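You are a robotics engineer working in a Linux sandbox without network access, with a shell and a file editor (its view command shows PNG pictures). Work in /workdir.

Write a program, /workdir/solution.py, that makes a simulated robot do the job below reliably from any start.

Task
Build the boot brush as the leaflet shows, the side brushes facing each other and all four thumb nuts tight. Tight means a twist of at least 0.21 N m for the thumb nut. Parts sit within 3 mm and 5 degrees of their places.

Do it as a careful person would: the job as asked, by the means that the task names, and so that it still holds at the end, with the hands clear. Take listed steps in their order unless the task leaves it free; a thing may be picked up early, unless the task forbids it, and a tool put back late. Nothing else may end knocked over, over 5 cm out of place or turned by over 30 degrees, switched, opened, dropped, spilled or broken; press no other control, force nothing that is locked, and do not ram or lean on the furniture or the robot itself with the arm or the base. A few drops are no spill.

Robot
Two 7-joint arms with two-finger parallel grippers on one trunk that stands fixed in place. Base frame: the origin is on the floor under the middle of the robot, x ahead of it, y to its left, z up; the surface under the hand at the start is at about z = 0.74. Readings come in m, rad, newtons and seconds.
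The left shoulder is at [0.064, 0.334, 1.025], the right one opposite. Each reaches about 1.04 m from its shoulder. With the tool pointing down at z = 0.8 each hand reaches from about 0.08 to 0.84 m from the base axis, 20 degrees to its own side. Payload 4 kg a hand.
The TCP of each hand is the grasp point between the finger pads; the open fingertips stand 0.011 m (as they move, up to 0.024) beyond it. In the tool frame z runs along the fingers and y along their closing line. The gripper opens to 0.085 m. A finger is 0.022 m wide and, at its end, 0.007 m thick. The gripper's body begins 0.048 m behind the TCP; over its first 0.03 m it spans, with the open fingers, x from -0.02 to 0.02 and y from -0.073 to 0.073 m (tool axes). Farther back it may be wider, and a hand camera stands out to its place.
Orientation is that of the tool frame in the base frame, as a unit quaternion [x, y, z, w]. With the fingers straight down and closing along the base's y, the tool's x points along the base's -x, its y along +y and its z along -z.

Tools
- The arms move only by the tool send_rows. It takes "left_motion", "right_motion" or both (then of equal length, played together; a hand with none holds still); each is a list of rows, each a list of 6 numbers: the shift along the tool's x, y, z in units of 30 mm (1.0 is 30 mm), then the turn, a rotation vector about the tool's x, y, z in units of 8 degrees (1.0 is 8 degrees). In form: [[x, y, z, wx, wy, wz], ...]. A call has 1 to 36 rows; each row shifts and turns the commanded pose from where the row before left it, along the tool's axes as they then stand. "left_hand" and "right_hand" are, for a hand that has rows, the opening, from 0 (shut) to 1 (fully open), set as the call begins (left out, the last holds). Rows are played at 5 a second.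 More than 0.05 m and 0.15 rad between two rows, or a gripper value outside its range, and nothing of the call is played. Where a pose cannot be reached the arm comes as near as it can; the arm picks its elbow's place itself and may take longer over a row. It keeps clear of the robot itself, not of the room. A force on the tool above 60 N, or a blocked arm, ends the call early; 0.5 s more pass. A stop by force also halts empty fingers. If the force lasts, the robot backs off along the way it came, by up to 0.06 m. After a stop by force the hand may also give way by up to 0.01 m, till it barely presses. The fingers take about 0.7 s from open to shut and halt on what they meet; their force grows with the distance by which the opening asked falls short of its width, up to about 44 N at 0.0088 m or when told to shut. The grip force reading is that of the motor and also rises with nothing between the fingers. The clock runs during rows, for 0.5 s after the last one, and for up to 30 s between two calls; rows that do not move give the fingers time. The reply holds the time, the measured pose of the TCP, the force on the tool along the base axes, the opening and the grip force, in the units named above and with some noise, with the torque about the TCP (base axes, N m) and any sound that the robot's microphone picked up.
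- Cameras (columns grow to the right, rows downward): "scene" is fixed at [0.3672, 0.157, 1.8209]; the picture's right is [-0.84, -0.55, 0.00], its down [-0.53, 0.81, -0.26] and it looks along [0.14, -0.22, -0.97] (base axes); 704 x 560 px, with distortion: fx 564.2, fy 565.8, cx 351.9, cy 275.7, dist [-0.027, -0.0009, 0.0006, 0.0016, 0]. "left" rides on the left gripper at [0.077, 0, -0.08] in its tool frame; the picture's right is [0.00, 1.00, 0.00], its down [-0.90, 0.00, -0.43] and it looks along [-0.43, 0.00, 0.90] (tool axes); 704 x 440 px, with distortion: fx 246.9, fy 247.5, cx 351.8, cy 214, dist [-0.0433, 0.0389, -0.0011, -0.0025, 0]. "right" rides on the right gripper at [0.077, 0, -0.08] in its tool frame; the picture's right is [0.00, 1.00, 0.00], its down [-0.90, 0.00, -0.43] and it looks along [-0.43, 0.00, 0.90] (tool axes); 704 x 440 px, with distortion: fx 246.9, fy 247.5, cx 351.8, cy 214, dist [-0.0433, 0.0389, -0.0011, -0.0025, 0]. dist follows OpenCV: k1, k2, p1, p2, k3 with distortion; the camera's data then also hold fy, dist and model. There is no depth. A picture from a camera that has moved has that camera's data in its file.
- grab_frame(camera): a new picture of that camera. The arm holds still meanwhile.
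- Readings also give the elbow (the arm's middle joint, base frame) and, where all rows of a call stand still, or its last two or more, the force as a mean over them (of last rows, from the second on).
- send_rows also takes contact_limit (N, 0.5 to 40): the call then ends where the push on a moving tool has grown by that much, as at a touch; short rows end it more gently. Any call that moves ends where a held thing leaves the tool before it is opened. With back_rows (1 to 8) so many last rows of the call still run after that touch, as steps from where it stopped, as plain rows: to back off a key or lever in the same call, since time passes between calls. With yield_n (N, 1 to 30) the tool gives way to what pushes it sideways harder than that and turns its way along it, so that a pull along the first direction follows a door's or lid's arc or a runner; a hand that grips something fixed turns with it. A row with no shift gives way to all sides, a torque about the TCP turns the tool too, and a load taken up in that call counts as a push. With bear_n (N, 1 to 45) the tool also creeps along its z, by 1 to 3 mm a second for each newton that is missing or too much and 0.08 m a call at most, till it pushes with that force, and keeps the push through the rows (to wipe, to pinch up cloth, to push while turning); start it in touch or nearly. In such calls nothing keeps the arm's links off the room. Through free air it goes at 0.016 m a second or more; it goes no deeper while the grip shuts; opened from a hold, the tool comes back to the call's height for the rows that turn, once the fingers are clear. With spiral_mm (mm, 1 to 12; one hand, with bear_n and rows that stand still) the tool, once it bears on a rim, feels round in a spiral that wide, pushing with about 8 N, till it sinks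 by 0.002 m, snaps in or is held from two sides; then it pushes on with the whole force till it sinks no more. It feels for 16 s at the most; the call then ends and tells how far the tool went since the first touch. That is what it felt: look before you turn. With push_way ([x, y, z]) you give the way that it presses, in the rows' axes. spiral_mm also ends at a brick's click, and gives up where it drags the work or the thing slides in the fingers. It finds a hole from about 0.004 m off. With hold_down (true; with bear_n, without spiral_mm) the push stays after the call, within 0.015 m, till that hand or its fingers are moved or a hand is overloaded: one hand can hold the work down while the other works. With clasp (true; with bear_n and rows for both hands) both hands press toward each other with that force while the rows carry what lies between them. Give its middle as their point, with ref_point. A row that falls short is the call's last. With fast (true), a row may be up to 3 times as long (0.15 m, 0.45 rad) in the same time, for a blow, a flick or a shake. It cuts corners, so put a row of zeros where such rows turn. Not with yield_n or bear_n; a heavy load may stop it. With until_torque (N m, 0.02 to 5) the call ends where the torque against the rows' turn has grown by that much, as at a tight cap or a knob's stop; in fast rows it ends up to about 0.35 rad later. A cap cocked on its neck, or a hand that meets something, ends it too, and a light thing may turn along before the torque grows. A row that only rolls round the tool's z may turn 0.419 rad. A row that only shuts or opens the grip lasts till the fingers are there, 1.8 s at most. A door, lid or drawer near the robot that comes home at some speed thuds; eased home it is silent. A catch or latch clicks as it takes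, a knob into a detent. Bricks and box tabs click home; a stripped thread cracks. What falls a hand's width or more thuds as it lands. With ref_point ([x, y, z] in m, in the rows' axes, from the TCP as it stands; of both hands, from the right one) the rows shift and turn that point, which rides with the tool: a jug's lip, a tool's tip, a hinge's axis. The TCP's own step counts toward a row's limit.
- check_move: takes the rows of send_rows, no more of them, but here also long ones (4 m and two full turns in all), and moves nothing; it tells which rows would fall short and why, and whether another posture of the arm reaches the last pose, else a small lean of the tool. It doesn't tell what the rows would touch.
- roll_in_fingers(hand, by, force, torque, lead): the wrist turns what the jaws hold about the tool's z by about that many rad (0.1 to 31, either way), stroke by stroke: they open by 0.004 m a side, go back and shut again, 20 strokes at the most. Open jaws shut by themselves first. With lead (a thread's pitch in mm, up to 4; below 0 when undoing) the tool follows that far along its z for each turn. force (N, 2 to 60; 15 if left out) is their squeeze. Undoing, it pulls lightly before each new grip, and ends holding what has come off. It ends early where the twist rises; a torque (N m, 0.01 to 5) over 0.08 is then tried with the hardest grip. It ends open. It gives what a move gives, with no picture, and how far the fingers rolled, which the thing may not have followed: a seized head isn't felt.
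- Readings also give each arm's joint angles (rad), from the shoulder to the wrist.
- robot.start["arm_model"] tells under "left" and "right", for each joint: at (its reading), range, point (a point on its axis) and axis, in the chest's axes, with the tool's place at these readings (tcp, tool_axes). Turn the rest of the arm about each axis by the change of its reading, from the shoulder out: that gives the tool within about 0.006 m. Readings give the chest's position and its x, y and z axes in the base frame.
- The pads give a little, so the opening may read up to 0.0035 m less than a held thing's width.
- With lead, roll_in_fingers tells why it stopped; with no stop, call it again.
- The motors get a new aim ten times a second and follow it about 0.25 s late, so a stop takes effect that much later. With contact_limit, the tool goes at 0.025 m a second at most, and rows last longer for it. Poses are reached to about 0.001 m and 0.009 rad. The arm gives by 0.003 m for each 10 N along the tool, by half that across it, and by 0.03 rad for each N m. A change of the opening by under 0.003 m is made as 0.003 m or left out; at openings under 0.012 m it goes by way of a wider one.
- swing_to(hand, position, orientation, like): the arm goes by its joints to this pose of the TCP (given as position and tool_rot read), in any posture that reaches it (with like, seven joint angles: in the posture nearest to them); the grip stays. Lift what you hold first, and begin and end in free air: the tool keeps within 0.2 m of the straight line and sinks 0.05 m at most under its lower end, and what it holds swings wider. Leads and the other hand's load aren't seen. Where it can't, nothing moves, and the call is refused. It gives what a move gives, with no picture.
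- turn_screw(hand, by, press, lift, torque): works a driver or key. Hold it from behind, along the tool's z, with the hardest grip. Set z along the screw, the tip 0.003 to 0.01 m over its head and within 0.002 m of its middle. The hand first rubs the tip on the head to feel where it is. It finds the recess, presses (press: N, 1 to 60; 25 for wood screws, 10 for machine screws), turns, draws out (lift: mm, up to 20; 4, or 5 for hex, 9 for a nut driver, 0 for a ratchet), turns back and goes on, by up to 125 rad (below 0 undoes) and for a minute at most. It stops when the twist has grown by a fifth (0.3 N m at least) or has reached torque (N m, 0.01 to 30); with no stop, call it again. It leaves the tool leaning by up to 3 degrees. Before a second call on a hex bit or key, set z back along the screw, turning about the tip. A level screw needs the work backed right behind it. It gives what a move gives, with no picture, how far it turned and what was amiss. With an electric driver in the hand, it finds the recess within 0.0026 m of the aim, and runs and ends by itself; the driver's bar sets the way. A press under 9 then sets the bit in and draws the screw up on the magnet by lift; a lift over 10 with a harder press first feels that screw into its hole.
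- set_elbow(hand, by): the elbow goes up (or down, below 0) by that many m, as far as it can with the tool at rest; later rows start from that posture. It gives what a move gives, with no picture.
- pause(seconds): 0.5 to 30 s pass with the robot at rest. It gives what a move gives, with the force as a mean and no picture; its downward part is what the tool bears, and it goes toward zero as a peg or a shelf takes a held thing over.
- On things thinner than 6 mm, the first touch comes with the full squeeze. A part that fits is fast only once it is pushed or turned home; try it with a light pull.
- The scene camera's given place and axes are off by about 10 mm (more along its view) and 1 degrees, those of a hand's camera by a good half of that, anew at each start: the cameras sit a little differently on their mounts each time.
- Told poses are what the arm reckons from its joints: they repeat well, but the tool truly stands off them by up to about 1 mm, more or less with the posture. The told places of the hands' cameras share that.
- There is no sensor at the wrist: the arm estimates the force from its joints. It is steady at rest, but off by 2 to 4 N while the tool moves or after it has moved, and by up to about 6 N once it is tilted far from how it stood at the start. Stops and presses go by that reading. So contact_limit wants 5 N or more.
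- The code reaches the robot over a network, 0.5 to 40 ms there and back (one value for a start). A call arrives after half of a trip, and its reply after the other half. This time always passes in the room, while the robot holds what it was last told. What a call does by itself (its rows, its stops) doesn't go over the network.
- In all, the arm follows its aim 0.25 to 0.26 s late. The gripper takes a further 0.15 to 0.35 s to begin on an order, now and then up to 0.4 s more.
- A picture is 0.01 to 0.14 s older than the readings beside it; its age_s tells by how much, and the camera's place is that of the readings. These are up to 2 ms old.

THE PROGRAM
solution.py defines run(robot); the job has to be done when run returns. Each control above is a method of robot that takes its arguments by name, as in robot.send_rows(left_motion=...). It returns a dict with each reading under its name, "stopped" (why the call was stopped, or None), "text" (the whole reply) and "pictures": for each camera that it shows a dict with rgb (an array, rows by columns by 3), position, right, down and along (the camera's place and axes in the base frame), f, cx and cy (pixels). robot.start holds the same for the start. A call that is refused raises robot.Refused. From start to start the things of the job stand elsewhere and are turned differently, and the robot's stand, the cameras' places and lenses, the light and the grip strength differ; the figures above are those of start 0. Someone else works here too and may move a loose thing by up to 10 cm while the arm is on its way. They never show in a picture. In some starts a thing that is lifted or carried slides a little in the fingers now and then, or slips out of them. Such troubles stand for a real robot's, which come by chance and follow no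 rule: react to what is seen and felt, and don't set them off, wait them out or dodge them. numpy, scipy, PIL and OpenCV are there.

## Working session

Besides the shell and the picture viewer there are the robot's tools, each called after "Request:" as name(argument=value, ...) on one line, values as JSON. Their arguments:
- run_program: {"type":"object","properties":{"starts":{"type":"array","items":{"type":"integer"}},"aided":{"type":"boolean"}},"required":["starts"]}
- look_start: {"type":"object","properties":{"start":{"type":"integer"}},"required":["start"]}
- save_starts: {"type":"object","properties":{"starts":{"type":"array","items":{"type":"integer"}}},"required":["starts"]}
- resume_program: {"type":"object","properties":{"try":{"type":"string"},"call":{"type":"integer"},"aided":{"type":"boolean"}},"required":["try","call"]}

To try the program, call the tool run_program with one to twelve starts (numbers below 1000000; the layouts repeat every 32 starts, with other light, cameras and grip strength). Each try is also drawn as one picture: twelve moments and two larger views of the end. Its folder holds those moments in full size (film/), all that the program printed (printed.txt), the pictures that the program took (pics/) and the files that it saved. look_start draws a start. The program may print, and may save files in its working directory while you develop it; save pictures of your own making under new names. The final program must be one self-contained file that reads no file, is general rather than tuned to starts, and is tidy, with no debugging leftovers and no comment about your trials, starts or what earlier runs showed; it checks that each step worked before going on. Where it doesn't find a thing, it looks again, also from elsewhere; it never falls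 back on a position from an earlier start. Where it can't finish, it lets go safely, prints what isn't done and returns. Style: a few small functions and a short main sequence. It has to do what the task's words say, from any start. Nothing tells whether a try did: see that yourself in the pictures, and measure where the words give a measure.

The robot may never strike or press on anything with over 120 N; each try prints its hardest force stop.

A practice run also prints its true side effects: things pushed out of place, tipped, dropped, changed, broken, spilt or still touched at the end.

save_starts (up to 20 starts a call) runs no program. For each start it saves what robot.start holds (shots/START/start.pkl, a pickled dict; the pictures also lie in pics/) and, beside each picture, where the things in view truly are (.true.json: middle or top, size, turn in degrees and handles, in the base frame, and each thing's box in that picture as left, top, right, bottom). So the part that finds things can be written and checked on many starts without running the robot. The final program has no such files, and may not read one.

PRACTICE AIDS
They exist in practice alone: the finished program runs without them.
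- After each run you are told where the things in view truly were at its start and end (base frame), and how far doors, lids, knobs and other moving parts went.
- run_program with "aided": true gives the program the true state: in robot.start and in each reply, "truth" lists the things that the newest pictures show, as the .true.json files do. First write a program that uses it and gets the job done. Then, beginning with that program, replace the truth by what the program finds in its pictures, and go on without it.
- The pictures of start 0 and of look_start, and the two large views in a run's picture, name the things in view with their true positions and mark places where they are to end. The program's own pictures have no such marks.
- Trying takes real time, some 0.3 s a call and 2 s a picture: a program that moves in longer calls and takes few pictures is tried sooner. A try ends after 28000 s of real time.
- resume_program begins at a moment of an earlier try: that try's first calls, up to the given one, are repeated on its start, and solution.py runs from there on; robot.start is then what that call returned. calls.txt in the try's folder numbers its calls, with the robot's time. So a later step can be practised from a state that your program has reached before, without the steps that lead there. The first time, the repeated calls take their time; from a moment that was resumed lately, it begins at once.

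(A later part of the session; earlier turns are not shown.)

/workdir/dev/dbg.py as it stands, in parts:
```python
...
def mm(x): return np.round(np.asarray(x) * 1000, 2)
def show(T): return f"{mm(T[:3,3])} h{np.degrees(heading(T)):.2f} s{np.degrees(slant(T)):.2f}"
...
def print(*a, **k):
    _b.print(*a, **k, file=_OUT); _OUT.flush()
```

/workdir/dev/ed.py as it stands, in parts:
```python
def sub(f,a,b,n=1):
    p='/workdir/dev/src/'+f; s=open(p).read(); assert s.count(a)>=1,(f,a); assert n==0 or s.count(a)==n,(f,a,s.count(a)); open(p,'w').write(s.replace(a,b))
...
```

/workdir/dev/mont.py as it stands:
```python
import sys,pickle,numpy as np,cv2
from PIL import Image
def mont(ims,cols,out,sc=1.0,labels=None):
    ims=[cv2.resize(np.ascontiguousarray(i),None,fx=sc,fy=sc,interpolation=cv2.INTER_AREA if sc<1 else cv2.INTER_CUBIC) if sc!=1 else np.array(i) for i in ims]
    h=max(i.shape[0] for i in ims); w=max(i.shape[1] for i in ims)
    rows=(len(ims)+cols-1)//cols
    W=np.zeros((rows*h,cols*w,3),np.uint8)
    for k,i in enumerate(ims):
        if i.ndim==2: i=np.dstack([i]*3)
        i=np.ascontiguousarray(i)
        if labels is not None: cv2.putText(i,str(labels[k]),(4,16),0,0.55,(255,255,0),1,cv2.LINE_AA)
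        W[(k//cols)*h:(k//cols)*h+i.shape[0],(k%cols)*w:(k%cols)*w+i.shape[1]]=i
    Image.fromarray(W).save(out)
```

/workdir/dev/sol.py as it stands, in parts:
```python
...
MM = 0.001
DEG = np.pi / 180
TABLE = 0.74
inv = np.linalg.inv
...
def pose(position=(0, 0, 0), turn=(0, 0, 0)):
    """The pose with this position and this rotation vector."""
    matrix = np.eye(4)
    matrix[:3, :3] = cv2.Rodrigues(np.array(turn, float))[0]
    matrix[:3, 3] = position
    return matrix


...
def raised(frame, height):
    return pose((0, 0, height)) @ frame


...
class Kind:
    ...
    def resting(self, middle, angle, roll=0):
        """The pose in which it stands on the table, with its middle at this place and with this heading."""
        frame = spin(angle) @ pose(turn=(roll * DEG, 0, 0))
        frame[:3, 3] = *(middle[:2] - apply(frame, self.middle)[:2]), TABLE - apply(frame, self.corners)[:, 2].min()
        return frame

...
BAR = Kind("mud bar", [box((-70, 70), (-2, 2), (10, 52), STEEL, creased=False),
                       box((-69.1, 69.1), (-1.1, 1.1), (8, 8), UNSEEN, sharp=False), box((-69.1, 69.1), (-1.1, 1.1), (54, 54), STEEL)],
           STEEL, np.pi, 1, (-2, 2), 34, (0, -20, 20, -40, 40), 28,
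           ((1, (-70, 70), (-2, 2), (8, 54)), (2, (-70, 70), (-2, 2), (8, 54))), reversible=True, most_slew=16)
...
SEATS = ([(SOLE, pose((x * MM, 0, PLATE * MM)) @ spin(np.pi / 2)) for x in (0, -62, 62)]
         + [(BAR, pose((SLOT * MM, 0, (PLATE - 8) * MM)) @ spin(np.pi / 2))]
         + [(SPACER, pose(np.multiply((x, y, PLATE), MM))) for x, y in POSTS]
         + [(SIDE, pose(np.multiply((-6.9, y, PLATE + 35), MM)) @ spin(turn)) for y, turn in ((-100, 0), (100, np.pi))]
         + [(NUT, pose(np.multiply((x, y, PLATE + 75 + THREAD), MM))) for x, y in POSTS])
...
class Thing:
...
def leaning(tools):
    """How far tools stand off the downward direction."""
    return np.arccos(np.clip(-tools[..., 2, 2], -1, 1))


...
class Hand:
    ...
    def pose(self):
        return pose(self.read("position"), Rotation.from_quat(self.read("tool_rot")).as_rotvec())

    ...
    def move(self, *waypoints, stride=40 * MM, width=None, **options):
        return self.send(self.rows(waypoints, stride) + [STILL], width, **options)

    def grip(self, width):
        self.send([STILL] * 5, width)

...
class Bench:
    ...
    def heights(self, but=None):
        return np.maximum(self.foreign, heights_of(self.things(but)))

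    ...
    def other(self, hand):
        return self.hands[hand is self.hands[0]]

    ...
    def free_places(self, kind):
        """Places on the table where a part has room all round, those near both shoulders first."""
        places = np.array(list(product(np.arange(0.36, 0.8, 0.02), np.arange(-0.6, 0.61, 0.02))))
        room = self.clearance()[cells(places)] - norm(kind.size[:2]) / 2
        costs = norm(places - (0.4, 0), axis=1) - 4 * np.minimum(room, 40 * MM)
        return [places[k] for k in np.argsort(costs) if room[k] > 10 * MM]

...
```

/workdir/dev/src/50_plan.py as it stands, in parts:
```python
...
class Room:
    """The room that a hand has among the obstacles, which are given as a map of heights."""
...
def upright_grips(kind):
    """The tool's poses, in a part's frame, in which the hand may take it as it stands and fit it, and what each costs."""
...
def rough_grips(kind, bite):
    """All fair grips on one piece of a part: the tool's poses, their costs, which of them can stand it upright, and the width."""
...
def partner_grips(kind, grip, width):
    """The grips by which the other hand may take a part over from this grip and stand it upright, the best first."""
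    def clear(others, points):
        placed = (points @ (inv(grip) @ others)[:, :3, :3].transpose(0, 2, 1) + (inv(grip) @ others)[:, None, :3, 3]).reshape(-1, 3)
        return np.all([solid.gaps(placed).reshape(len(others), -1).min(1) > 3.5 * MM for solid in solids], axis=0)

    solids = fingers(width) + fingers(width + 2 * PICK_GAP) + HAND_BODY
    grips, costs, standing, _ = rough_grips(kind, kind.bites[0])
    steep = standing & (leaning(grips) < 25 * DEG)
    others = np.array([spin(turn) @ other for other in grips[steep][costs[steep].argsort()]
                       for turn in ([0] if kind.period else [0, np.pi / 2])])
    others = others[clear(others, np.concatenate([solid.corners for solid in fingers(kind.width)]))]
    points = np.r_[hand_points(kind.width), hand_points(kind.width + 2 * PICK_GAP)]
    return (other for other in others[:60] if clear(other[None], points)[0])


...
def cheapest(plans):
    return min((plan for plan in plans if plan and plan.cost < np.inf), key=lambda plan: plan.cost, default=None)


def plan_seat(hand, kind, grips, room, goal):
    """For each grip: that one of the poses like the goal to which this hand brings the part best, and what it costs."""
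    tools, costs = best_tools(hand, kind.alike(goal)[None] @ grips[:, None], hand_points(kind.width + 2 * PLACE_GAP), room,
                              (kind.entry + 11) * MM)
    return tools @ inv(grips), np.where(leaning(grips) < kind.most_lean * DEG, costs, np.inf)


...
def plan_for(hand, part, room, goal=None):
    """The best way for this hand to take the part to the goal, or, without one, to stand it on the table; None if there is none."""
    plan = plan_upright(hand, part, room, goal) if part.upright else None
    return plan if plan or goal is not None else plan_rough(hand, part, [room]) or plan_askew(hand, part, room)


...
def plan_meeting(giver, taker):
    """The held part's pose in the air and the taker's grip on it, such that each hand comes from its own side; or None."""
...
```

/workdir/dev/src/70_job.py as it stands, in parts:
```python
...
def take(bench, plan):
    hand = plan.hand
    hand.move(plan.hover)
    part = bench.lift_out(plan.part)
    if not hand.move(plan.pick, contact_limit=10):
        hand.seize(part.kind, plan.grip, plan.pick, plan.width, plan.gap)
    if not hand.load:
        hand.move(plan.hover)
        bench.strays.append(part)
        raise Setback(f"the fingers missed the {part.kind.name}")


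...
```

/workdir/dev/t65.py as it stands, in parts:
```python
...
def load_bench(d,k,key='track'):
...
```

```bash
cd /workdir; cat dev/resume.py | cut -c1-260 | head -80; echo ----; cat dev/dbg.py | head -80; echo ---; cat dev/trace.py; echo ---; cat dev/drop2.py
```

```text
import zlib as _z, base64 as _64, pickle as _pk
_STATES=_pk.loads(_z.decompress(_64.b64decode('eNrs3Qt4nHWdL/BJUwgXJbKL+yC4T3oWRQSxQPGC4o7gkQEpV7nLrWnTptvSlqQplEsTOHtAsK6KUVnpIoJ6WEU8VlmlCyTc5CJeAQVZINwRkGZx9yEcYnImTZMMgWTemXf+b94pn9/jR2szk/l/Z+Z9Z36Tf/PrmP6Vr70ls6HO7dxl9Q4zz1jasmjewpaZLW1LWmfuMWvPU1qXz2lZP
def _resumed(b):
    S=min(_STATES.values(),key=lambda S:norm(np.array(b.hands[0].reading[S['key'][1]+'_position'])-S['key'][0])+abs(S['t']-b.hands[0].reading['time'])*.001); st=S['st']
    KN={k.name:k for k in (BASE,SOLE,BAR,BLOCK,SPACER,SIDE,NUT)}; KN['rack']=RACK
    for h in b.hands: h.mount=np.array(S['M'][h.side])
    b.base=Thing(BASE,np.array(st['base'])); b.loose=[Thing(KN[n],np.array(p)) for n,p in st['loose']]
    b.strays=[Thing(KN[n],np.array(p)) for n,p in st['strays']]
    b.fitted={n:Thing(KN[k],np.array(p)) for n,(k,p) in st['fitted'].items()}
    b.table=np.unpackbits(np.frombuffer(S['table'],np.uint8)).reshape(GRID)>0; b.foreign=np.frombuffer(S['foreign'],np.float32).reshape(GRID).copy()
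    return True
Bench.survey=_resumed
def tighten(bench,number): return True
_fp=fit_part
def fit_part(bench,number):
    return number>max(bench.fitted,default=0) and number>=_UPTO(bench) or _fp(bench,number)
_U=[]
def _UPTO(b):
    if not _U: _U.append(max(b.fitted)+2)
    return _U[0]
_cp=choose_plan
def choose_plan(b,kind,seat):
    p=_cp(b,kind,seat)
    return None if p and p.part.upright and any(not t.upright for t in b.loose) else p
----
# ---- development harness (not part of the final program)
import pickle, time as _time, traceback as _tb
np.set_printoptions(precision=4, suppress=True, linewidth=200)
_LOG = []
_NOTE = {}
_view_init = View.__init__
def _logged(self, hand, picture, *a, **k):
    _view_init(self, hand, picture, *a, **k)
    import sys
    fr = sys._getframe(1); names = []
    while fr and len(names) < 4:
        names.append(fr.f_code.co_name); fr = fr.f_back
    self.index = len(_LOG)
    _LOG.append(dict(side=hand.side, reading={k: v for k, v in hand.reading.items() if k not in ('pictures', 'arm_model', 'text', 'truth')},
                     picture={k: v for k, v in picture.items() if k != 'rgb'}, png=cv2.imencode('.webp', picture['rgb'], [cv2.IMWRITE_WEBP_QUALITY, 101])[1].tobytes(),
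                     mount=hand.mount.copy(), where='<'.join(names), note=dict(_NOTE), truth=_NOTE.get('truth')))
View.__init__ = _logged
def dump():
    pickle.dump(_LOG, open('views.pkl', 'wb'))
def mm(x): return np.round(np.asarray(x) * 1000, 2)
def show(T): return f"{mm(T[:3,3])} h{np.degrees(heading(T)):.2f} s{np.degrees(slant(T)):.2f}"
def delta(A, B):
    D = inv(A) @ B
    return f"{mm(D[:3,3])} {np.round(np.degrees(turn_of(D)),2)}"
import builtins as _b
_OUT = open('log.txt', 'w')
def print(*a, **k):
    _b.print(*a, **k, file=_OUT); _OUT.flush()
---
# ---- development tracing
import functools as _ft
class _Proxy:
    def __init__(s, robot): s._r=robot; s.start=robot.start; s.Refused=robot.Refused; s.n=0
    def __getattr__(s, name):
        f=getattr(s._r, name)
        def call(**k):
            r=f(**k); s.n+=1
            if name!='check_move' and 'time' in r: _NOTE['time']=r['time']
            if r.get('truth') is not None and name=='grab_frame': _NOTE['truth']=r['truth']
            if name in ('grab_frame','check_move','pause'): return r
            side='left' if ('left_motion' in k or k.get('hand')=='left') else 'right'
            opts={a:(round(b,3) if isinstance(b,float) else b) for a,b in k.items() if not a.endswith('_motion') and a not in ('push_way','position','orientation','like','hand')}
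            print(f"    #{s.n} t{r['time']:.0f} {side[0]} {name if name!='send_rows' else len(k[side+'_motion'])} {opts or ''} p{np.round(np.array(r[side+'_position'])*1000,1)} w{r[side+'_width']*1000:.1f} F{np.round(r[side+'_force'],1)}", ('STOP '+r['stopped'][:60]) if r['stopped'] else '', r.get('sound') or '', r.get('fingers rolled',''), r[side+'_joint angles'] if name=='swing_to' else '', [x for x in r['text'].split('\n') if 'ound' in x and 'round' not in x] or '')
            return r
        return call
_TN={'sole brush':'sole brush','mud bar':'mud bar','spacer':'post spacer','side brush':'side brush','thumb nut':'thumb nut','base':'boot brush base','bar block':'bar block'}
def _true(thing):
    c=[t for t in (_NOTE.get('truth') or []) if t['name']==_TN[thing.kind.name]]
    if not c: return 'no truth'
    m=apply(thing.pose,(BAR if thing.kind is RACK else thing.kind).middle)
    t=min(c,key=lambda t:norm(np.array(t['centre'])-m))
    return f"true-est {mm(np.array(t['centre'])-m)} yaw {t.get('yaw')} tilt {t.get('tilt')}"
def _wrap(name, before=None, after=None, owner=None):
    space=globals()
    f=getattr(owner,name) if owner else space[name]
    @_ft.wraps(f)
    def g(*a,**k):
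        t0=_time.process_time()
        b=before(*a,**k) if before else None
        try: r=f(*a,**k)
        except Setback as e:
            print(f"  {name} SETBACK {e}"); raise
        except Exception:
            print("Error", _tb.format_exc()); raise
        if after: print(f"  {name} [v{len(_LOG)-1} cpu{_time.process_time()-t0:.1f}]", after(r,b,*a,**k))
        return r
    setattr(owner,name,g) if owner else space.__setitem__(name,g)
def _plan(p): return f"{p.hand.side} {p.part.kind.name} at {show(p.part.pose)} lean {np.degrees(leaning(p.grip)):.0f}/{np.degrees(leaning(p.pick)):.0f} off {mm(p.grip[:3,3])} w{p.width*1000:.0f}+{p.gap*1000:.0f} goal {show(p.goal) if p.goal is not None else None} cost {p.cost:.2f}"
_fit_edges=fit_edges
def fit_edges(*a,**k):
    r=_fit_edges(*a,**k); _NOTE['edges']=round(float(r[1]),2); _FIT[0]=r[0]; return r
_FIT=[None]
def _things(b): return ''.join(f"\n      {t.kind.name} {show(t.pose)}" for t in [b.base]+b.loose)
def _state(bench): return dict(base=bench.base.pose.copy(),fitted={n:(t.kind.name,t.pose) for n,t in bench.fitted.items()},loose=[('rack' if t.kind is RACK else t.kind.name,t.pose) for t in bench.loose],strays=[(t.kind.name,t.pose) for t in bench.strays])
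_wrap('survey',after=lambda r,b,s:_things(s)+f" missing {[k.name for k in s.missing()]} foreign {(s.foreign>TABLE+MM).sum()}",owner=Bench)
_wrap('calibrate',after=lambda r,b,s,h:f"{h.side} {delta(CAMERA,h.mount)} base {show(s.base.pose)}",owner=Bench)
_wrap('place_base',before=lambda s,v:s.base and s.base.pose,after=lambda r,b,s,v:f"{r} edges {_NOTE.get('near')} {delta(b,s.base.pose) if b is not None else ''}",owner=Bench)
_wrap('observe',before=lambda s,v:[(t,t.pose) for t in s.loose],after=lambda r,b,s,v:f"{len(s.loose)}"+''.join(f" GONE {t.kind.name} {show(p)}" for t,p in b if t not in s.loose)+''.join(f" NEW {t.kind.name} {show(t.pose)}" for t in s.loose if t not in [x for x,_ in b])+''.join(f" MOVED {t.kind.name} {delta(p,t.pose)}" for t,p in b if norm(t.pose[:3,3]-p[:3,3])>.005),owner=Bench)
def _td(s,stray,place):
    print("  track_down",stray.kind.name,show(stray.pose),'at',mm(place)); _NOTE['track']=dict(_state(s),kind=stray.kind.name,pose=stray.pose,place=place,first=len(_LOG))
    return len(s.fitted)
_wrap('track_down',before=_td,after=lambda r,b,s,stray,place:f"{r} fitted {b}->{len(s.fitted)}",owner=Bench)
_wrap('locate',after=lambda r,b,traces,kind,*a:None if r is None else f"{kind.name} {show(r)} foot {Thing(kind,r).foot*1000:.1f} upright {Thing(kind,r).upright} "+_true(Thing(kind,r)))
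_wrap('choose_plan',after=lambda r,b,*a:r and _plan(r))
_wrap('approach',after=lambda r,b,*a:_plan(r)+' '+_true(r.part))
_B=[None]
_binit=Bench.__init__
def _bi(s,robot): _binit(s,robot); _B[0]=s
Bench.__init__=_bi
_look=Hand.look
def _lk(h):
    v=_look(h); b=_B[0]
    if b and b.base: _LOG[v.index]['state']=_state(b)
    if h.load: _LOG[v.index]['load']=(h.load.kind.name,h.load.pose.copy())
    return v
Hand.look=_lk
def _sh(view,part,spread,others):
    _LOG[view.index]['shows']=dict(_state(_B[0]),kind='rack' if part.kind is RACK else part.kind.name,pose=part.pose)
_wrap('seen_at',before=_sh,after=lambda r,b,view,part,spread,others:f"{r is not None} {part.kind.name} edges {_NOTE['edges']} {delta(part.pose,_FIT[0])} "+_true(Thing(part.kind,_FIT[0])))
_fn=fit_nearby
def fit_nearby(*a):
    r=_fn(*a); _NOTE['near']=round(float(r[1]),2); return r
_wrap('check_load',before=lambda v,*a:v.hand.load.pose,after=lambda r,b,v,*a:f"{v.hand.load.kind.name} slid(tool axes) {delta(np.eye(4),v.hand.load.pose@inv(b))} edges {_NOTE.get('edges')} "+_true(v.load[0]))
_wrap('refit_base',before=lambda bench,*a:bench.base.pose,after=lambda r,b,bench,view,n:f"seat moved {delta(b@SEATS[n][1],r@SEATS[n][1])} edges {_NOTE['near']} {_NOTE['edges']}")
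_wrap('press_home',after=lambda r,b,hand,t:f"{r} above {(hand.pose[2,3]-t[2,3])*1000:.1f} aside {mm((inv(t)@hand.pose)[:2,3])}")
_wrap('nut_height',after=lambda r,b,bench,hand,n:f"to go {r[1]*1000:.1f} edges {_NOTE['edges']} "+_true(Thing(NUT,pose(r[0]))))
_wrap('plan_meeting',after=lambda r,b,g,t:None if r is None else f"{show(r[0])} giver {show(r[0]@inv(g.load.pose))} taker {show(r[0]@r[1])}")
_wrap('resting_pose',after=lambda r,b,bench,hand:f"{show(r)} can_stand {can_stand(hand)}")
_wrap('draw_base_near',after=lambda r,b,bench:show(bench.base.pose))
_wrap('fit_part',before=lambda b,n:print(f"== {n} {SEATS[n][0].name}{' (fitted)' if n in b.fitted else ''}"))
_wrap('recover',before=lambda b,*a:print("== recover"))
_run=run
def run(robot):
    t0=_time.time()
    try: _run(_Proxy(robot))
    except Exception: print(_tb.format_exc()); _b.print("EXC")
    finally:
        print('END sim',_NOTE.get('time'),'real',_time.time()-t0); dump()
_wrap("plan_slide",after=lambda r,b,h,p,room,way:f"{r[0].side} {show(r[1][0])} lean {np.round(lean_of(r[1][0])/DEG)} steps {len(r[1])}/{len(way)} to {mm(r[1][-1][:3,3])}")
---
# ---- development only: lets parts go on purpose to exercise the recovery
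_RNG=[None]; _DROPS=[]; _FRESH=[False]
_P={'sole brush':.12,'mud bar':.6,'spacer':.25,'side brush':.35,'thumb nut':.25}
_travel=Hand.travel
def _dropping(self,target,width=None):
    if _RNG[0] is None: _RNG[0]=np.random.default_rng(int(self.robot.start['pictures']['left']['f']*1000)+SEED)
    rng=_RNG[0]
    if self.load and _FRESH[0]:
        _FRESH[0]=False; name=self.load.kind.name
        if rng.random()<_P[name]*0.3**_DROPS.count(name):
            _DROPS.append(name)
            rows=self.rows(self.route(target),25*MM); cut=min(int(rng.integers(3,8) if rng.random()<.55 else rng.uniform(.3,1)*len(rows)),len(rows)-1)
            print("DROP",name,cut,len(rows))
            self.send(rows[:cut]); load,self.load=self.load,None
            self.send(rows[cut:cut+3]+[STILL]*3,self.width+8*MM)
            self.load=load; self.send([STILL]*5,0)
    return _travel(self,target,width)
Hand.travel=_dropping
_take=take
def take(bench,plan):
    _take(bench,plan); _FRESH[0]=True
def tighten(bench,number): return True
SEED=1
```

```bash
cd /workdir; ls runs/036_start353 runs/035_start346; cut -c1-220 runs/036_start353/log.txt | head -150
```

```text
runs/035_start346:
calls.txt
film
film.png
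log.txt
pics
printed.txt
solution.py
views.pkl

runs/036_start353:
calls.txt
film
film.png
log.txt
pics
printed.txt
solution.py
views.pkl
  survey [v-1 cpu0.0] 
      base [572.01  24.2  740.  ] h-80.79 s0.00
      side brush [620.13 268.82 740.  ] h170.81 s0.00
      side brush [ 620.45 -193.29  741.41] h85.96 s6.00
      thumb nut [ 470.27 -367.07  740.  ] h0.00 s0.00
      thumb nut [ 634.12 -355.61  740.  ] h0.00 s0.00
      thumb nut [ 685.94 -206.94  740.  ] h0.00 s0.00
      thumb nut [ 765.08 -286.44  740.  ] h0.00 s0.00
      spacer [769.96  59.45 740.  ] h0.00 s0.00
      spacer [ 538.23 -338.63  740.  ] h0.00 s0.00
      spacer [ 772.95 -122.09  740.  ] h0.00 s0.00
      spacer [ 776.74 -232.63  740.  ] h0.00 s0.00
      bar block [822.45 322.24 740.  ] h78.41 s0.00
      mud bar [889.79 295.51 741.78] h-113.59 s78.95 missing [] foreign 25560
  draw_base_near [v-1 cpu0.1] [572.01  24.2  740.  ] h-80.79 s0.00
== 0 sole brush (fitted)
== 1 sole brush (fitted)
== 2 sole brush (fitted)
== 3 mud bar
  choose_plan [v-1 cpu0.5] None
  plan_slide [v-1 cpu2.3] left [847.98 315.85 782.72] h-67.00 s140.00 lean [-20. -35.  -0.] steps 37/37 to [697.98 385.85 782.72]
    #1 t308 l 25 {'left_hand': 0.0} p[848.6 316.1 797.3] w0.0 F[-2.2 -0.1  0. ]     
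    #2 t311 l 14 {'contact_limit': 7} p[849.1 315.  776.4] w0.0 F[-3.1 -1.3  0.3] STOP stopped in row 11 (left hand): the force on the tool changed    
    #3 t313 l 9 {'contact_limit': 20} p[866.5 295.8 770.8] w0.0 F[-2.1 -0.7  0.6]     
    #4 t314 l 5 {'contact_limit': 7} p[869.2 296.5 769.3] w0.0 F[-1.7  0.1  1.6] STOP stopped in row 5 (left hand): the force on the tool changed     
    #5 t317 l 8 {'contact_limit': 20} p[879.5 314.6 769.6] w0.0 F[-2.  -1.7  5.5]     
    #6 t318 l 5 {'contact_limit': 7} p[879.2 314.9 769.6] w0.0 F[-0.2 -0.2 -0.5] STOP stopped in row 5 (left hand): the force on the tool changed     
    #7 t320 l 8 {'contact_limit': 20} p[889.6 333.5 769.5] w0.0 F[-2.8 -2.6  4.8]     
    #8 t322 l 5 {'contact_limit': 7} p[889.9 334.4 769.5] w0.0 F[-4.5  0.4  1.9] STOP stopped in row 5 (left hand): the force on the tool changed     
    #9 t324 l 8 {'contact_limit': 20} p[899.9 355.8 769.4] w0.0 F[-2.  -1.4  4.3]     
    #10 t325 l 5 {'contact_limit': 7} p[899.7 355.7 769.5] w0.0 F[-2.8 -0.9 -0.2] STOP stopped in row 5 (left hand): the force on the tool changed     
    #11 t327 l 8 {'contact_limit': 20} p[900.  377.7 769.4] w0.0 F[-1.2  0.7  6.3]     
    #12 t329 l 5 {'contact_limit': 7} p[899.9 377.6 769.5] w0.0 F[-0.5 -0.2  0.7] STOP stopped in row 5 (left hand): the force on the tool changed     
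    #13 t331 l 8 {'contact_limit': 20} p[899.9 396.5 769.4] w0.0 F[-1.9  0.4  7. ]     
    #14 t333 l 5 {'contact_limit': 7} p[899.4 396.5 769.5] w0.0 F[-1.9  0.4  1.3] STOP stopped in row 5 (left hand): the force on the tool changed     
    #15 t335 l 8 {'contact_limit': 20} p[909.4 416.7 769.3] w0.0 F[-1.   0.4  3.8]     
    #16 t336 l 4 {'contact_limit': 7} p[909.2 416.7 769.4] w0.0 F[-2.2 -0.1  0.6] STOP stopped in row 4 (left hand): the force on the tool changed     
    #17 t338 l 8 {'contact_limit': 20} p[900.6 436.5 769.5] w0.0 F[-0.6 -0.3  5.8]     
    #18 t340 l 5 {'contact_limit': 7} p[900.4 436.5 769.4] w0.0 F[ 0.1 -0.3 12. ]     
    #19 t341 l 4  p[898.2 435.2 869.2] w0.0 F[-1.9  0.6 -0.5]     
  track_down mud bar [889.79 295.51 741.78] h-113.59 s78.95 at [861.95 307.78 747.72]
    #20 t346 l 20 {'left_hand': 1.0} p[732.1 293.6 925.2] w85.2 F[0.9 0.  1.3]     
    #22 t350 l 15 {'left_hand': 1.0} p[754.1 285.9 924.9] w85.2 F[-2. -1.  0.]     
    #24 t353 l 15 {'left_hand': 1.0} p[755.8 324.7 925.2] w85.2 F[-0.6  0.4  1.3]     
    #26 t357 l 15 {'left_hand': 1.0} p[744.8 338.8 925.5] w85.2 F[ 0.8 -1.2 -1.2]     
  locate [v3 cpu9.3] mud bar [928.26 432.14 742.  ] h70.61 s90.00 foot 0.0 upright False true-est [-0.01 -0.43  0.  ] yaw -109.0 tilt 90
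  track_down [v3 cpu10.7] True fitted 3->3
== 3 mud bar
  choose_plan [v3 cpu0.2] None
  plan_slide [v3 cpu1.3] left [885.05 450.49 771.75] h-173.00 s140.00 lean [-20. -35.  -0.] steps 20/20 to [695.05 380.49 771.75]
    #28 t374 l 19 {'left_hand': 0.0} p[884.  449.8 786.1] w0.0 F[-1.6  0.4 -0.3]     
    #29 t377 l 12 {'contact_limit': 7} p[884.8 451.3 769.5] w0.0 F[-1.7 -0.2  0.7] STOP stopped in row 10 (left hand): the force on the tool changed    
    #30 t379 l 8 {'contact_limit': 20} p[867.2 450.3 769.3] w0.0 F[ 1.1 -0.8  4.1]     
    #31 t380 l 6 {'contact_limit': 7} p[866.5 449.8 769.5] w0.0 F[-1.8  0.5  1.5] STOP stopped in row 4 (left hand): the force on the tool changed     
    #32 t382 l 8 {'contact_limit': 20} p[846.  450.  769.4] w0.0 F[1.8 0.2 3.8]     
    #33 t383 l 6 {'contact_limit': 7} p[845.2 450.2 769.6] w0.0 F[-2.5 -1.3  1. ] STOP stopped in row 3 (left hand): the force on the tool changed     
    #34 t386 l 8 {'contact_limit': 20} p[826.6 460.5 769.6] w0.0 F[0.7 0.  5.4]     
    #35 t387 l 6 {'contact_limit': 7} p[825.6 461.1 769.7] w0.0 F[0.4 0.9 2.5] STOP stopped in row 4 (left hand): the force on the tool changed     
    #36 t389 l 7 {'contact_limit': 20} p[806.6 461.7 769.4] w0.0 F[0.2 1.1 3.4]     
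    #37 t390 l 6 {'contact_limit': 7} p[805.8 461.6 769.6] w0.0 F[-1.7  1.6  1.7] STOP stopped in row 4 (left hand): the force on the tool changed     
    #38 t392 l 8 {'contact_limit': 20} p[785.7 458.8 769.5] w0.0 F[-0.3 -0.6  4.7]     
    #39 t393 l 6 {'contact_limit': 7} p[784.5 459.3 769.5] w0.0 F[-1.8  1.4  2.1] STOP stopped in row 3 (left hand): the force on the tool changed     
    #40 t396 l 9 {'contact_limit': 20} p[766.1 441.4 769.5] w0.0 F[-1.   1.4  6.1]     
    #41 t397 l 6 {'contact_limit': 7} p[765.5 441.3 769.6] w0.0 F[-1.5  1.4  1.3] STOP stopped in row 4 (left hand): the force on the tool changed     
    #42 t399 l 9 {'contact_limit': 20} p[745.8 419.6 769.4] w0.0 F[-0.2  1.4  6.9]     
    #43 t400 l 6 {'contact_limit': 7} p[744.7 419.2 769.4] w0.0 F[-0.7  1.7  2.1] STOP stopped in row 3 (left hand): the force on the tool changed     
    #44 t403 l 9 {'contact_limit': 20} p[726.  399.7 769.4] w0.0 F[ 0.7 -0.6  8.2]     
    #45 t404 l 6 {'contact_limit': 7} p[725.4 399.4 769.6] w0.0 F[-2.2  0.1  2.6] STOP stopped in row 4 (left hand): the force on the tool changed     
    #46 t406 l 9 {'contact_limit': 20} p[704.4 380.9 765.8] w0.0 F[0.7 0.4 2.9]     
    #47 t407 l 5 {'contact_limit': 7} p[703.9 380.6 765.4] w0.0 F[-0.9 -0.6  1.9] STOP stopped in row 3 (left hand): the force on the tool changed     
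    #48 t409 l 6 {'contact_limit': 20} p[698.4 380.8 765.5] w0.0 F[2.8 0.  7.1]     
    #49 t410 l 4  p[696.4 380.8 878.5] w0.0 F[-1.1  0.9 -0.2]     
  track_down mud bar [928.26 432.14 742.  ] h70.61 s90.00 at [899.01 442.43 742.  ]
    #50 t418 l 36 {'left_hand': 1.0} p[724.7 395.3 915.1] w85.2 F[-0.6 -0.7  0.3]     
    #51 t421 l 13 {'left_hand': 1.0} p[728.2 401.5 924.9] w85.2 F[0.  0.2 0.9]     
    #53 t425 l 15 {'left_hand': 1.0} p[752.8 398.4 924.3] w85.2 F[ 0.5 -1.6  0.1]     
    #55 t429 l 15 {'left_hand': 1.0} p[748.2 435.8 926. ] w85.2 F[-0.9 -1.1 -0.9]     
    #57 t432 l 15 {'left_hand': 1.0} p[734.1 447.9 925.1] w85.2 F[-0.2 -0.3  0.9]     
  locate [v7 cpu10.1] mud bar [721.84 399.28 742.  ] h59.48 s90.00 foot 0.0 upright False true-est [ 0.46 -0.53  0.  ] yaw -121.0 tilt 90
  track_down [v7 cpu11.6] True fitted 3->3
== 3 mud bar
  choose_plan [v7 cpu0.3] left mud bar at [721.84 399.28 742.  ] h59.48 s90.00 lean 90/0 off [ 0.   20.36 31.  ] w46+8 goal None cost 5.50
    #59 t446 l 12 {'left_hand': 1.0} p[747.6 383.7 880.6] w85.2 F[-0.8 -0.4 -0.3]     
  observe [v8 cpu0.2] 12
  seen_at [v8 cpu0.0] True mud bar edges 0.82 [0.18 0.   0.17] [-0.    0.05  0.  ] true-est [ 0.21 -0.62  0.  ] yaw -121.0 tilt 90
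    #61 t449 l 5 {'left_hand': 0.729} p[747.7 383.6 880.8] w62.0 F[-0.9 -0.3 -0.3]     
    #62 t450 l 3 {'left_hand': 0.729} p[749.  383.9 812.2] w62.0 F[ 0.6 -1.1 -0.1]     
  observe [v9 cpu0.1] 12
  seen_at [v9 cpu0.0] True mud bar edges 0.82 [-0.13  0.    0.08] [ 0.   -0.03 -0.  ] true-est [ 0.21 -0.45  0.  ] yaw -121.0 tilt 90
  approach [v9 cpu1.3] left mud bar at [722.08 399.19 742.  ] h59.50 s90.00 lean 90/0 off [ 0.   20.36 31.  ] w46+8 goal None cost 5.48 true-est [ 0.21 -0.45  0.  ] yaw -121.0 tilt 90
    #64 t452 l 2  p[749.  383.9 812.5] w62.0 F[-0.4 -0.7  0.3]     
    #65 t455 l 3 {'contact_limit': 10} p[748.4 382.8 762.5] w62.0 F[ 0.2 -0.1  1.2]     
    #66 t457 l 5 {'left_hand': 0.0} p[748.4 382.9 762.8] w46.0 F[-0.1 -0.2  1.5]     
  plan_meeting [v9 cpu0.4] [600.    21.92 898.08] h0.00 s45.00 giver [599.33  14.71 934.71] h0.00 s135.00 taker [648.67 -12.89 932.89] h0.00 s135.00
    #67 t464 l 30  p[ 599.4   86.8 1005.7] w46.0 F[ 0.6  1.  -1.1]     
    #68 t468 r 17 {'right_hand': 0.235} p[ 649.3  -83.6 1003.6] w19.6 F[ 0.8 -0.1 -2.4]     
    #69 t469 l 7  p[599.7  13.4 933.9] w46.0 F[-1.   1.4 -1.2]     
    #70 t470 r 3  p[648.2 -44.2 964.4] w19.6 F[ 0.6 -1.1 -1.5]     
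    #71 t473 r 3 {'contact_limit': 10} p[648.6 -13.2 933.2] w19.6 F[-0.3 -1.3 -0.3]     
    #72 t475 r 5 {'right_hand': 0.0} p[648.8 -13.6 932.7] w4.0 F[ 1.3 -2.2 -2.3]     
    #73 t477 l 5 {'left_hand': 0.729} p[599.8  14.1 934.7] w62.0 F[-1.5  0.5  0.7]     
    #74 t479 l 6  p[ 599.1   84.7 1005.2] w62.0 F[-0.7  1.1 -0.1]     
    #75 t480 r 6  p[ 649.1  -84.2 1004.5] w4.0 F[ 0.4 -0.7 -3.4]     
  resting_pose [v9 cpu0.2] [ 480. -180.  732.] h30.00 s0.00 can_stand True
    #76 t484 l 16  p[ 480.6  529.6 1051.6] w62.0 F[ 0.3 -0.4 -0.5]     
    #77 t488 r 16  p[ 520.9 -155.   811. ] w4.0 F[-0.7  0.6 -2.7]     
    #78 t491 r 15 {'contact_limit': 7} p[ 522.3 -155.8  780.7] w4.0 F[ 0.4  0.5 -1.6] STOP stopped in row 13 (right hand): the force on the tool change    
    #80 t495 r 5 {'right_hand': 0.141} p[ 521.4 -155.7  780.6] w12.0 F[-1.  -0.8 -0.5]     
    #81 t496 r 7  p[ 521.5 -155.6  830.4] w12.0 F[-0.1 -0.4  0.2]     
    #82 t498 r 3  p[ 521.8 -155.4  881.7] w12.0 F[-0.4 -1.1 -0.2]     
  observe [v10 cpu0.3] 12
  seen_at [v10 cpu0.0] False mud bar edges 0.35 [-0.88  2.    0.  ] [ 0.    0.   -0.61] true-est [-11.24  19.71 -21.  ] yaw -150.0 tilt 90
  fit_part SETBACK the mud bar is not where it should be
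Setback: the mud bar is not where it should be.
== recover
    #84 t499 r 2  p[ 521.3 -155.6  901.7] w12.0 F[ 1.  -0.9 -0.8]     
    #85 t503 r 15  p[ 479.  -529.1 1050.7] w12.0 F[-0.1 -0.9  0.6]     
    #86 t509 l 27 {'left_hand': 1.0} p[539.3  38.2 940.8] w84.8 F[-0.4  0.4  1. ]     
  place_base [v11 cpu0.7] True edges 0.74 [0.33 0.16 0.  ] [0.   0.   0.01]
  track_down mud bar [ 480. -180.  732.] h30.00 s0.00 at [ 480. -180.  763.]
    #88 t516 l 27  p[ 480.5  530.3 1051.8] w84.8 F[ 0.2 -0.6  0.7]     
    #89 t523 r 26 {'right_hand': 1.0} p[ 452.2 -170.9  925.3] w85.2 F[-0.1 -0.2 -1.1]     
    #91 t526 r 15 {'right_hand': 1.0} p[ 486.7 -151.2  925.9] w85.2 F[ 0.3 -0.4 -0.4]     
    #93 t530 r 15 {'right_hand': 1.0} p[ 510.3 -184.4  924.4] w85.2 F[ 0.6 -1.1  0. ]     
    #95 t534 r 15 {'right_hand': 1.0} p[ 476.6 -210.1  926.2] w85.2 F[-0.4 -0.7  0.7]     
  locate [v15 cpu8.8] mud bar [ 451.79 -132.12  742.  ] h-150.03 s90.00 foot 0.0 upright False true-est [-0.28 -0.03  0.  ] yaw -150.0 tilt 90
  track_down [v15 cpu10.2] True fitted 3->3
== 3 mud bar
  choose_plan [v15 cpu0.4] left mud bar at [ 451.79 -132.12  742.  ] h-150.03 s90.00 lean 90/0 off [ -0.   -20.36  31.  ] w46+8 goal None cost 5.49
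    #97 t547 r 15  p[ 480.8 -530.6 1048.7] w85.2 F[ 1.  -0.1  0.1]     
    #98 t552 l 23 {'left_hand': 1.0} p[ 468.5 -159.8  880.3] w84.8 F[-0.3 -0.4 -0.5]     
  observe [v16 cpu0.3] 12
  seen_at [v16 cpu0.0] True mud bar edges 0.84 [-0.41  0.   -0.55] [-0.   -0.06 -0.  ] true-est [-0.39 -0.72  0.  ] yaw -150.0 tilt 90
    #100 t555 l 5 {'left_hand': 0.729} p[ 468.7 -159.5  880.6] w62.0 F[-0.2 -0.4 -0.3]     
    #101 t556 l 3 {'left_hand': 0.729} p[ 466.7 -158.3  812.3] w62.0 F[-0.2 -0.8  0.4]     
  observe [v17 cpu0.1] 12
  seen_at [v17 cpu0.0] True mud bar edges 0.93 [0.32 0.   0.25] [0.   0.05 0.  ] true-est [-0.21 -0.33  0.  ] yaw -150.0 tilt 90
  approach [v17 cpu1.4] left mud bar at [ 451.72 -131.81  742.  ] h-150.02 s90.00 lean 90/0 off [ -0.   -20.36  31.  ] w46+8 goal None cost 5.49 true-est [-0.21 -0.33  0.  ] yaw -150.0 tilt 90
    #103 t558 l 2  p[ 467.6 -158.7  812.4] w62.0 F[0.4 0.2 1.2]     
    #104 t561 l 3 {'contact_limit': 10} p[ 468.  -158.3  762.8] w62.0 F[-0.9  1.3  0.4]     
    #105 t563 l 5 {'left_hand': 0.0} p[ 468.4 -159.3  767.8] w0.0 F[-0.3  0.   7.2]     
    #106 t566 l 5 {'left_hand': 0.729} p[ 468.1 -159.3  768.3] w62.0 F[ 0.4 -1.2  0. ]     
    #107 t567 l 3  p[ 466.7 -157.8  807.2] w62.0 F[-0.7 -1.5  1. ]     
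  fit_part SETBACK the fingers missed the mud bar
Setback: the fingers missed the mud bar.
== recover
    #108 t568 l 3  p[ 466.7 -158.4  881.4] w62.0 F[-0.3  1.6  0.2]     
    #109 t575 l 30 {'left_hand': 1.0} p[540.4  38.7 940.5] w85.2 F[-0.1 -0.3  0.9]     
  place_base [v18 cpu0.7] True edges 0.77 [-0.28 -0.11  0.  ] [ 0.  0. -0.]
  track_down mud bar [ 451.72 -131.81  742.  ] h-150.02 s90.00 at [ 467.21 -158.67  742.  ]
```

```bash
cd /workdir/dev; cp -r src src_v5; cat t75.py | head -40; cat ed.py; cat off.py | head -40
```

```text
from t65 import *
for d,k in (('353',42),('358',44),('346',100)):
    b,L,st=load_bench('/workdir/runs/031_start'+d,k,'state')
    th=[t for t in b.loose if not t.upright][0]
    for it in range(4):
        t0=time.time(); sh=b.way_out(th); t1=time.time()
        print(np.round(np.array(sh)[:,:2]*100).astype(int).tolist())
        try: h,tools=plan_slide(b.hands,th,Room(b.heights(but=th)),sh)
        except Setback as e: print(d,len(sh),e); break
        shift=(tools[-1]-tools[0])[:3,3]
        print(d,mm(th.middle),len(sh),len(tools),'->',h.side,mm(tools[0][:3,3]),'lean',np.round(lean_of(tools[0])/DEG),mm(shift),round(t1-t0,1),round(time.time()-t1,1))
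        th.pose=tidied(th.kind,laid_flat(th.kind,pose(shift)@th.pose))
        p=cheapest(plan_for(h,th,Room(b.heights(but=th))) for h in b.hands)
        if p: print('   plan',p.hand.side,p.cost); break
def sub(f,a,b,n=1):
    p='/workdir/dev/src/'+f; s=open(p).read(); assert s.count(a)>=1,(f,a); assert n==0 or s.count(a)==n,(f,a,s.count(a)); open(p,'w').write(s.replace(a,b))
def between(f,a,b,new):
    p='/workdir/dev/src/'+f; s=open(p).read(); i=s.index(a); j=s.index(b,i) if b else len(s); open(p,'w').write(s[:i]+new+s[j:])
import sys,pickle,time; sys.path.insert(0,'/workdir/dev')
import numpy as np, cv2
from sol import *
import sol
from mont import mont
from truth import things as true_things, start
np.set_printoptions(precision=4, suppress=True, linewidth=200)
class Rob:
    def __init__(s,st): s.start=st
def overlay(view,things,sc=2,others=True,gr=False,win=None):
    im=cv2.resize(view.rgb.astype(np.uint8),None,fx=sc,fy=sc,interpolation=cv2.INTER_CUBIC)
    if gr:
        cs=cv2.findContours(cv2.resize((view.without(margin=0)==0).astype(np.uint8),None,fx=sc,fy=sc,interpolation=cv2.INTER_NEAREST),cv2.RETR_LIST,cv2.CHAIN_APPROX_NONE)[0]; cv2.drawContours(im,cs,-1,(255,255,0),1)
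    for t in things:
        e,p,n=edges_in_sight(view,t.kind,t.pose,[o for o in things if o is not t] if others else [])
        for q in p: cv2.circle(im,tuple((((q+.5)*sc-.5)*16).astype(int)),12 if sc<4 else 20,(255,0,0),-1,cv2.LINE_AA,4)
    if win is not None:
        c,r=win; x,y=((np.array(c)+.5)*sc).astype(int); r=np.broadcast_to(r,2)
        im=cv2.warpAffine(im,np.float32([[1,0,r[0]-x],[0,1,r[1]-y]]),(int(2*r[0]),int(2*r[1])))
    return im
PAL=np.array([[90,0,90],[60,100,200],[0,140,0],[230,180,120],[200,60,0],[0,0,0],[255,255,255],[255,230,0],[128,128,128],[50,50,50]],np.uint8)
class FakeHand(Hand):
    def __init__(s,e,mount=None):
        s.side=e['side']; s.reading=e['reading']; s.mount=e['mount'] if mount is None else mount; s.sign=1 if s.side=='left' else -1
        s.shoulder=np.array([0.064,0.334*s.sign,1.025]); s.load=None
def load(run):
    import glob
    d=glob.glob(f'/workdir/runs/{int(run):03d}_*')[0] if str(run).isdigit() else run
    L=pickle.load(open(d+'/views.pkl','rb')); V=[]
    return L
def mkview(e,mount=None):
    pic=dict(e['picture']); pic['rgb']=cv2.imdecode(np.frombuffer(e['png'],np.uint8),1)
    v=View(FakeHand(e,mount),pic); v.e=e; return v
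def mm(x): return np.round(np.asarray(x) * 1000, 2)
def show(T): return f"{mm(T[:3,3])} h{np.degrees(heading(T)):.2f} s{np.degrees(slant(T)):.2f}"
def delta(A, B):
    D = inv(A) @ B
    return f"{mm(D[:3,3])} {np.round(np.degrees(turn_of(D)),2)}"
KINDS={'boot brush base':BASE,'sole brush':SOLE,'mud bar':BAR,'post spacer':SPACER,'side brush':SIDE,'thumb nut':NUT,'bar block':BLOCK}
def from_truth(t):
```

```bash
cd /workdir/dev; python3 - <<'E'
from ed import *
sub('50_plan.py','''    grips, costs, standing, _ = rough_grips(kind, kind.bites[0])
    steep = standing & (leaning(grips) < 25 * DEG)
''','''    grips, costs, standing = (*upright_grips(kind), True) if kind is BAR else rough_grips(kind, kind.bites[0])[:3]
    steep = standing & (leaning(grips) < 26 * DEG)
''')
sub('70_job.py','''    if not hand.move(plan.pick, contact_limit=10):
        hand.seize''','''    scrape = 3 * MM if part.top < TABLE + 6 * MM else 0     # only fingertips that bear on the table catch a flat part's edges
    if not hand.move(raised(plan.pick, -scrape), contact_limit=10):
        hand.seize''')
E
bash build.sh dev/dbg.py dev/resume.py dev/trace.py
cat > t80.py <<'E'
from t65 import *
b,L,st=load_bench('/workdir/runs/031_start358',44,'state')
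th=[t for t in b.loose if not t.upright][0]
rng=np.random.default_rng(0)
goal=b.base.pose@SEATS[3][1]
print(show(goal))
for i in range(14):
    pl=b.free_places(BAR); p=pl[rng.integers(len(pl))]
    th.pose=BAR.resting(np.array([*p,0]),rng.uniform(0,6.28),90)
    t0=time.time()
    plan=cheapest(plan_for(h,th,Room(b.heights(but=th))) for h in b.hands)
    if not plan: print(p,'none'); continue
    h=plan.hand; h.load=Thing(BAR,inv(plan.grip)); h.reading=dict(h.reading); h.reading[h.side+'_width']=plan.width
    m=plan_meeting(h,b.other(h))
    s=''
    if m:
        (g,),(c,)=plan_seat(b.other(h),BAR,m[1][None],Room(b.heights(but=th)),goal)
        s=f"taker off {mm(m[1][:3,3])} lean {leaning(m[1])/DEG:.0f} seat cost {c:.2f}"
    print(p,h.side,mm(plan.grip[:3,3]),f"lean {leaning(plan.pick)/DEG:.0f} cost {plan.cost:.2f}",s,round(time.time()-t0,1))
    h.load=None
E
OMP_NUM_THREADS=1 python3 t80.py
```

```text
[ 489.69 -135.25  745.7 ] h73.80 s0.00
[0.7  0.46] left [ 0.   20.36 31.  ] lean 0 cost 5.51 taker off [-40.    -0.    59.23] lean 0 seat cost 0.71 1.0
[0.8  0.24] left [-48.67  20.36  31.  ] lean 0 cost 6.06 taker off [ 0.   -0.   59.23] lean 0 seat cost 0.06 0.5
[0.5  0.14] right [ 0.   20.36 31.  ] lean 0 cost 5.47 taker off [-40.     0.    59.23] lean 0 seat cost 0.69 0.7
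[0.52 0.32] left [ 0.   20.36 31.  ] lean 0 cost 5.50 taker off [-40.    -0.    59.23] lean 0 seat cost 0.71 0.4
[0.8  0.32] left [-48.67  20.36  31.  ] lean 0 cost 13.53 taker off [ 0.   -0.   59.23] lean 0 seat cost 0.06 0.8
[0.56 0.44] left [ 0.   20.36 31.  ] lean 0 cost 5.51 taker off [-40.    -0.    59.23] lean 0 seat cost 0.71 0.4
[0.78 0.34] left [ 0.   20.36 31.  ] lean 0 cost 5.75 taker off [-40.    -0.    59.23] lean 0 seat cost 0.71 0.4
[ 0.48 -0.58] right [ 0.   20.36 31.  ] lean 0 cost 5.51 taker off [-40.     0.    59.23] lean 0 seat cost 0.69 0.4
[0.54 0.4 ] left [ 0.   20.36 31.  ] lean 0 cost 5.51 taker off [-40.    -0.    59.23] lean 0 seat cost 0.71 0.3
[ 0.52 -0.6 ] right [ 0.   20.36 31.  ] lean 0 cost 5.51 taker off [-40.     0.    59.23] lean 0 seat cost 0.69 0.5
[0.56 0.46] left [ 0.   20.36 31.  ] lean 0 cost 5.51 taker off [-40.    -0.    59.23] lean 0 seat cost 0.71 0.4
[0.48 0.24] left [ 0.   20.36 31.  ] lean 0 cost 5.52 taker off [-40.    -0.    59.23] lean 0 seat cost 0.71 0.4
[0.52 0.1 ] right [ 0.   20.36 31.  ] lean 0 cost 5.48 taker off [-40.     0.    59.23] lean 0 seat cost 0.69 0.4
[0.46 0.44] left [ 0.   20.36 31.  ] lean 0 cost 5.51 taker off [-40.    -0.    59.23] lean 0 seat cost 0.71 0.3
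```

Request:
resume_program(try="runs/031_start358", call=142, aided=true)

```text
start 358: the program ran to its end; ended at 455 s after 56 calls; force stops 0; side effects: none; picture: runs/038_start358/film.png
truly, at the start (base frame, m): boot brush base middle [0.581, -0.162, 0.79], turned -106.0 degrees; sole brush middle [0.509, 0.125, 0.759], turned 170.0 degrees; sole brush middle [0.499, 0.253, 0.759], turned -138.0 degrees; sole brush middle [0.84, 0.191, 0.759], turned 66.0 degrees; mud bar middle [0.634, 0.225, 0.771], turned -108.0 degrees; side brush middle [0.685, 0.041, 0.76], turned -91.0 degrees; side brush middle [0.513, -0.368, 0.76], turned 83.0 degrees; post spacer middle [0.524, -0.485, 0.757], turned -80.0 degrees; post spacer middle [0.384, -0.438, 0.757], turned -154.0 degrees; post spacer middle [0.394, -0.371, 0.757], turned -160.0 degrees; post spacer middle [0.385, -0.321, 0.757], turned -134.0 degrees; thumb nut middle [0.743, -0.519, 0.748], turned -10.0 degrees; thumb nut middle [0.694, -0.385, 0.748], turned -70.0 degrees; thumb nut middle [0.437, -0.451, 0.748], turned 164.0 degrees; thumb nut middle [0.72, -0.601, 0.748], turned -169.0 degrees; bar block middle [0.634, 0.225, 0.753], turned -18.0 degrees
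truly, at the end (base frame, m): boot brush base middle [0.581, -0.162, 0.79], turned -106.0 degrees; sole brush middle [0.6, -0.167, 0.773], turned -106.0 degrees; sole brush middle [0.54, -0.151, 0.773], turned 74.0 degrees; sole brush middle [0.659, -0.184, 0.773], turned 74.0 degrees; mud bar middle [0.495, -0.12, 0.793], turned -106.0 degrees; side brush middle [0.685, 0.041, 0.76], turned -91.0 degrees; side brush middle [0.513, -0.368, 0.76], turned 83.0 degrees; post spacer middle [0.524, -0.485, 0.757], turned -80.0 degrees; post spacer middle [0.384, -0.438, 0.757], turned -154.0 degrees; post spacer middle [0.394, -0.371, 0.757], turned -160.0 degrees; post spacer middle [0.385, -0.321, 0.757], turned -134.0 degrees; thumb nut middle [0.743, -0.519, 0.748], turned -10.0 degrees; thumb nut middle [0.694, -0.385, 0.748], turned -70.0 degrees; thumb nut middle [0.437, -0.451, 0.748], turned 164.0 degrees; thumb nut middle [0.72, -0.601, 0.748], turned -169.0 degrees
```

Request:
resume_program(try="runs/031_start353", call=134, aided=true)

```text
start 353: the program ran to its end; ended at 473 s after 80 calls; force stops 0; side effects: none; picture: runs/039_start353/film.png
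truly, at the start (base frame, m): boot brush base middle [0.579, 0.044, 0.79], turned -170.0 degrees; sole brush middle [0.549, 0.392, 0.759], turned -133.0 degrees; sole brush middle [0.46, 0.334, 0.759], turned 86.0 degrees; sole brush middle [0.675, 0.372, 0.759], turned -84.0 degrees; mud bar middle [0.822, 0.322, 0.771], turned -102.0 degrees; side brush middle [0.618, 0.254, 0.76], turned -99.0 degrees; side brush middle [0.603, -0.192, 0.76], turned 176.0 degrees; post spacer middle [0.776, -0.233, 0.757], turned -127.0 degrees; post spacer middle [0.772, -0.122, 0.757], turned 114.0 degrees; post spacer middle [0.769, 0.059, 0.757], turned -134.0 degrees; post spacer middle [0.538, -0.339, 0.757], turned 162.0 degrees; thumb nut middle [0.764, -0.287, 0.748], turned -141.0 degrees; thumb nut middle [0.47, -0.367, 0.748], turned 120.0 degrees; thumb nut middle [0.685, -0.207, 0.748], turned 100.0 degrees; thumb nut middle [0.633, -0.355, 0.748], turned -60.0 degrees
truly, at the end (base frame, m): boot brush base middle [0.569, 0.042, 0.79], turned -171.0 degrees; sole brush middle [0.563, 0.085, 0.773], turned -171.0 degrees; sole brush middle [0.572, 0.023, 0.773], turned -171.0 degrees; sole brush middle [0.582, -0.038, 0.773], turned 9.0 degrees; mud bar middle [0.553, 0.137, 0.777], turned 9.0 degrees; side brush middle [0.618, 0.254, 0.76], turned -99.0 degrees; side brush middle [0.603, -0.192, 0.76], turned 176.0 degrees; post spacer middle [0.776, -0.233, 0.757], turned -127.0 degrees; post spacer middle [0.772, -0.122, 0.757], turned 114.0 degrees; post spacer middle [0.769, 0.059, 0.757], turned -134.0 degrees; post spacer middle [0.538, -0.339, 0.757], turned 162.0 degrees; thumb nut middle [0.764, -0.287, 0.748], turned -141.0 degrees; thumb nut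 middle [0.47, -0.367, 0.748], turned 120.0 degrees; thumb nut middle [0.685, -0.207, 0.748], turned 100.0 degrees; thumb nut middle [0.633, -0.355, 0.748], turned -60.0 degrees
```

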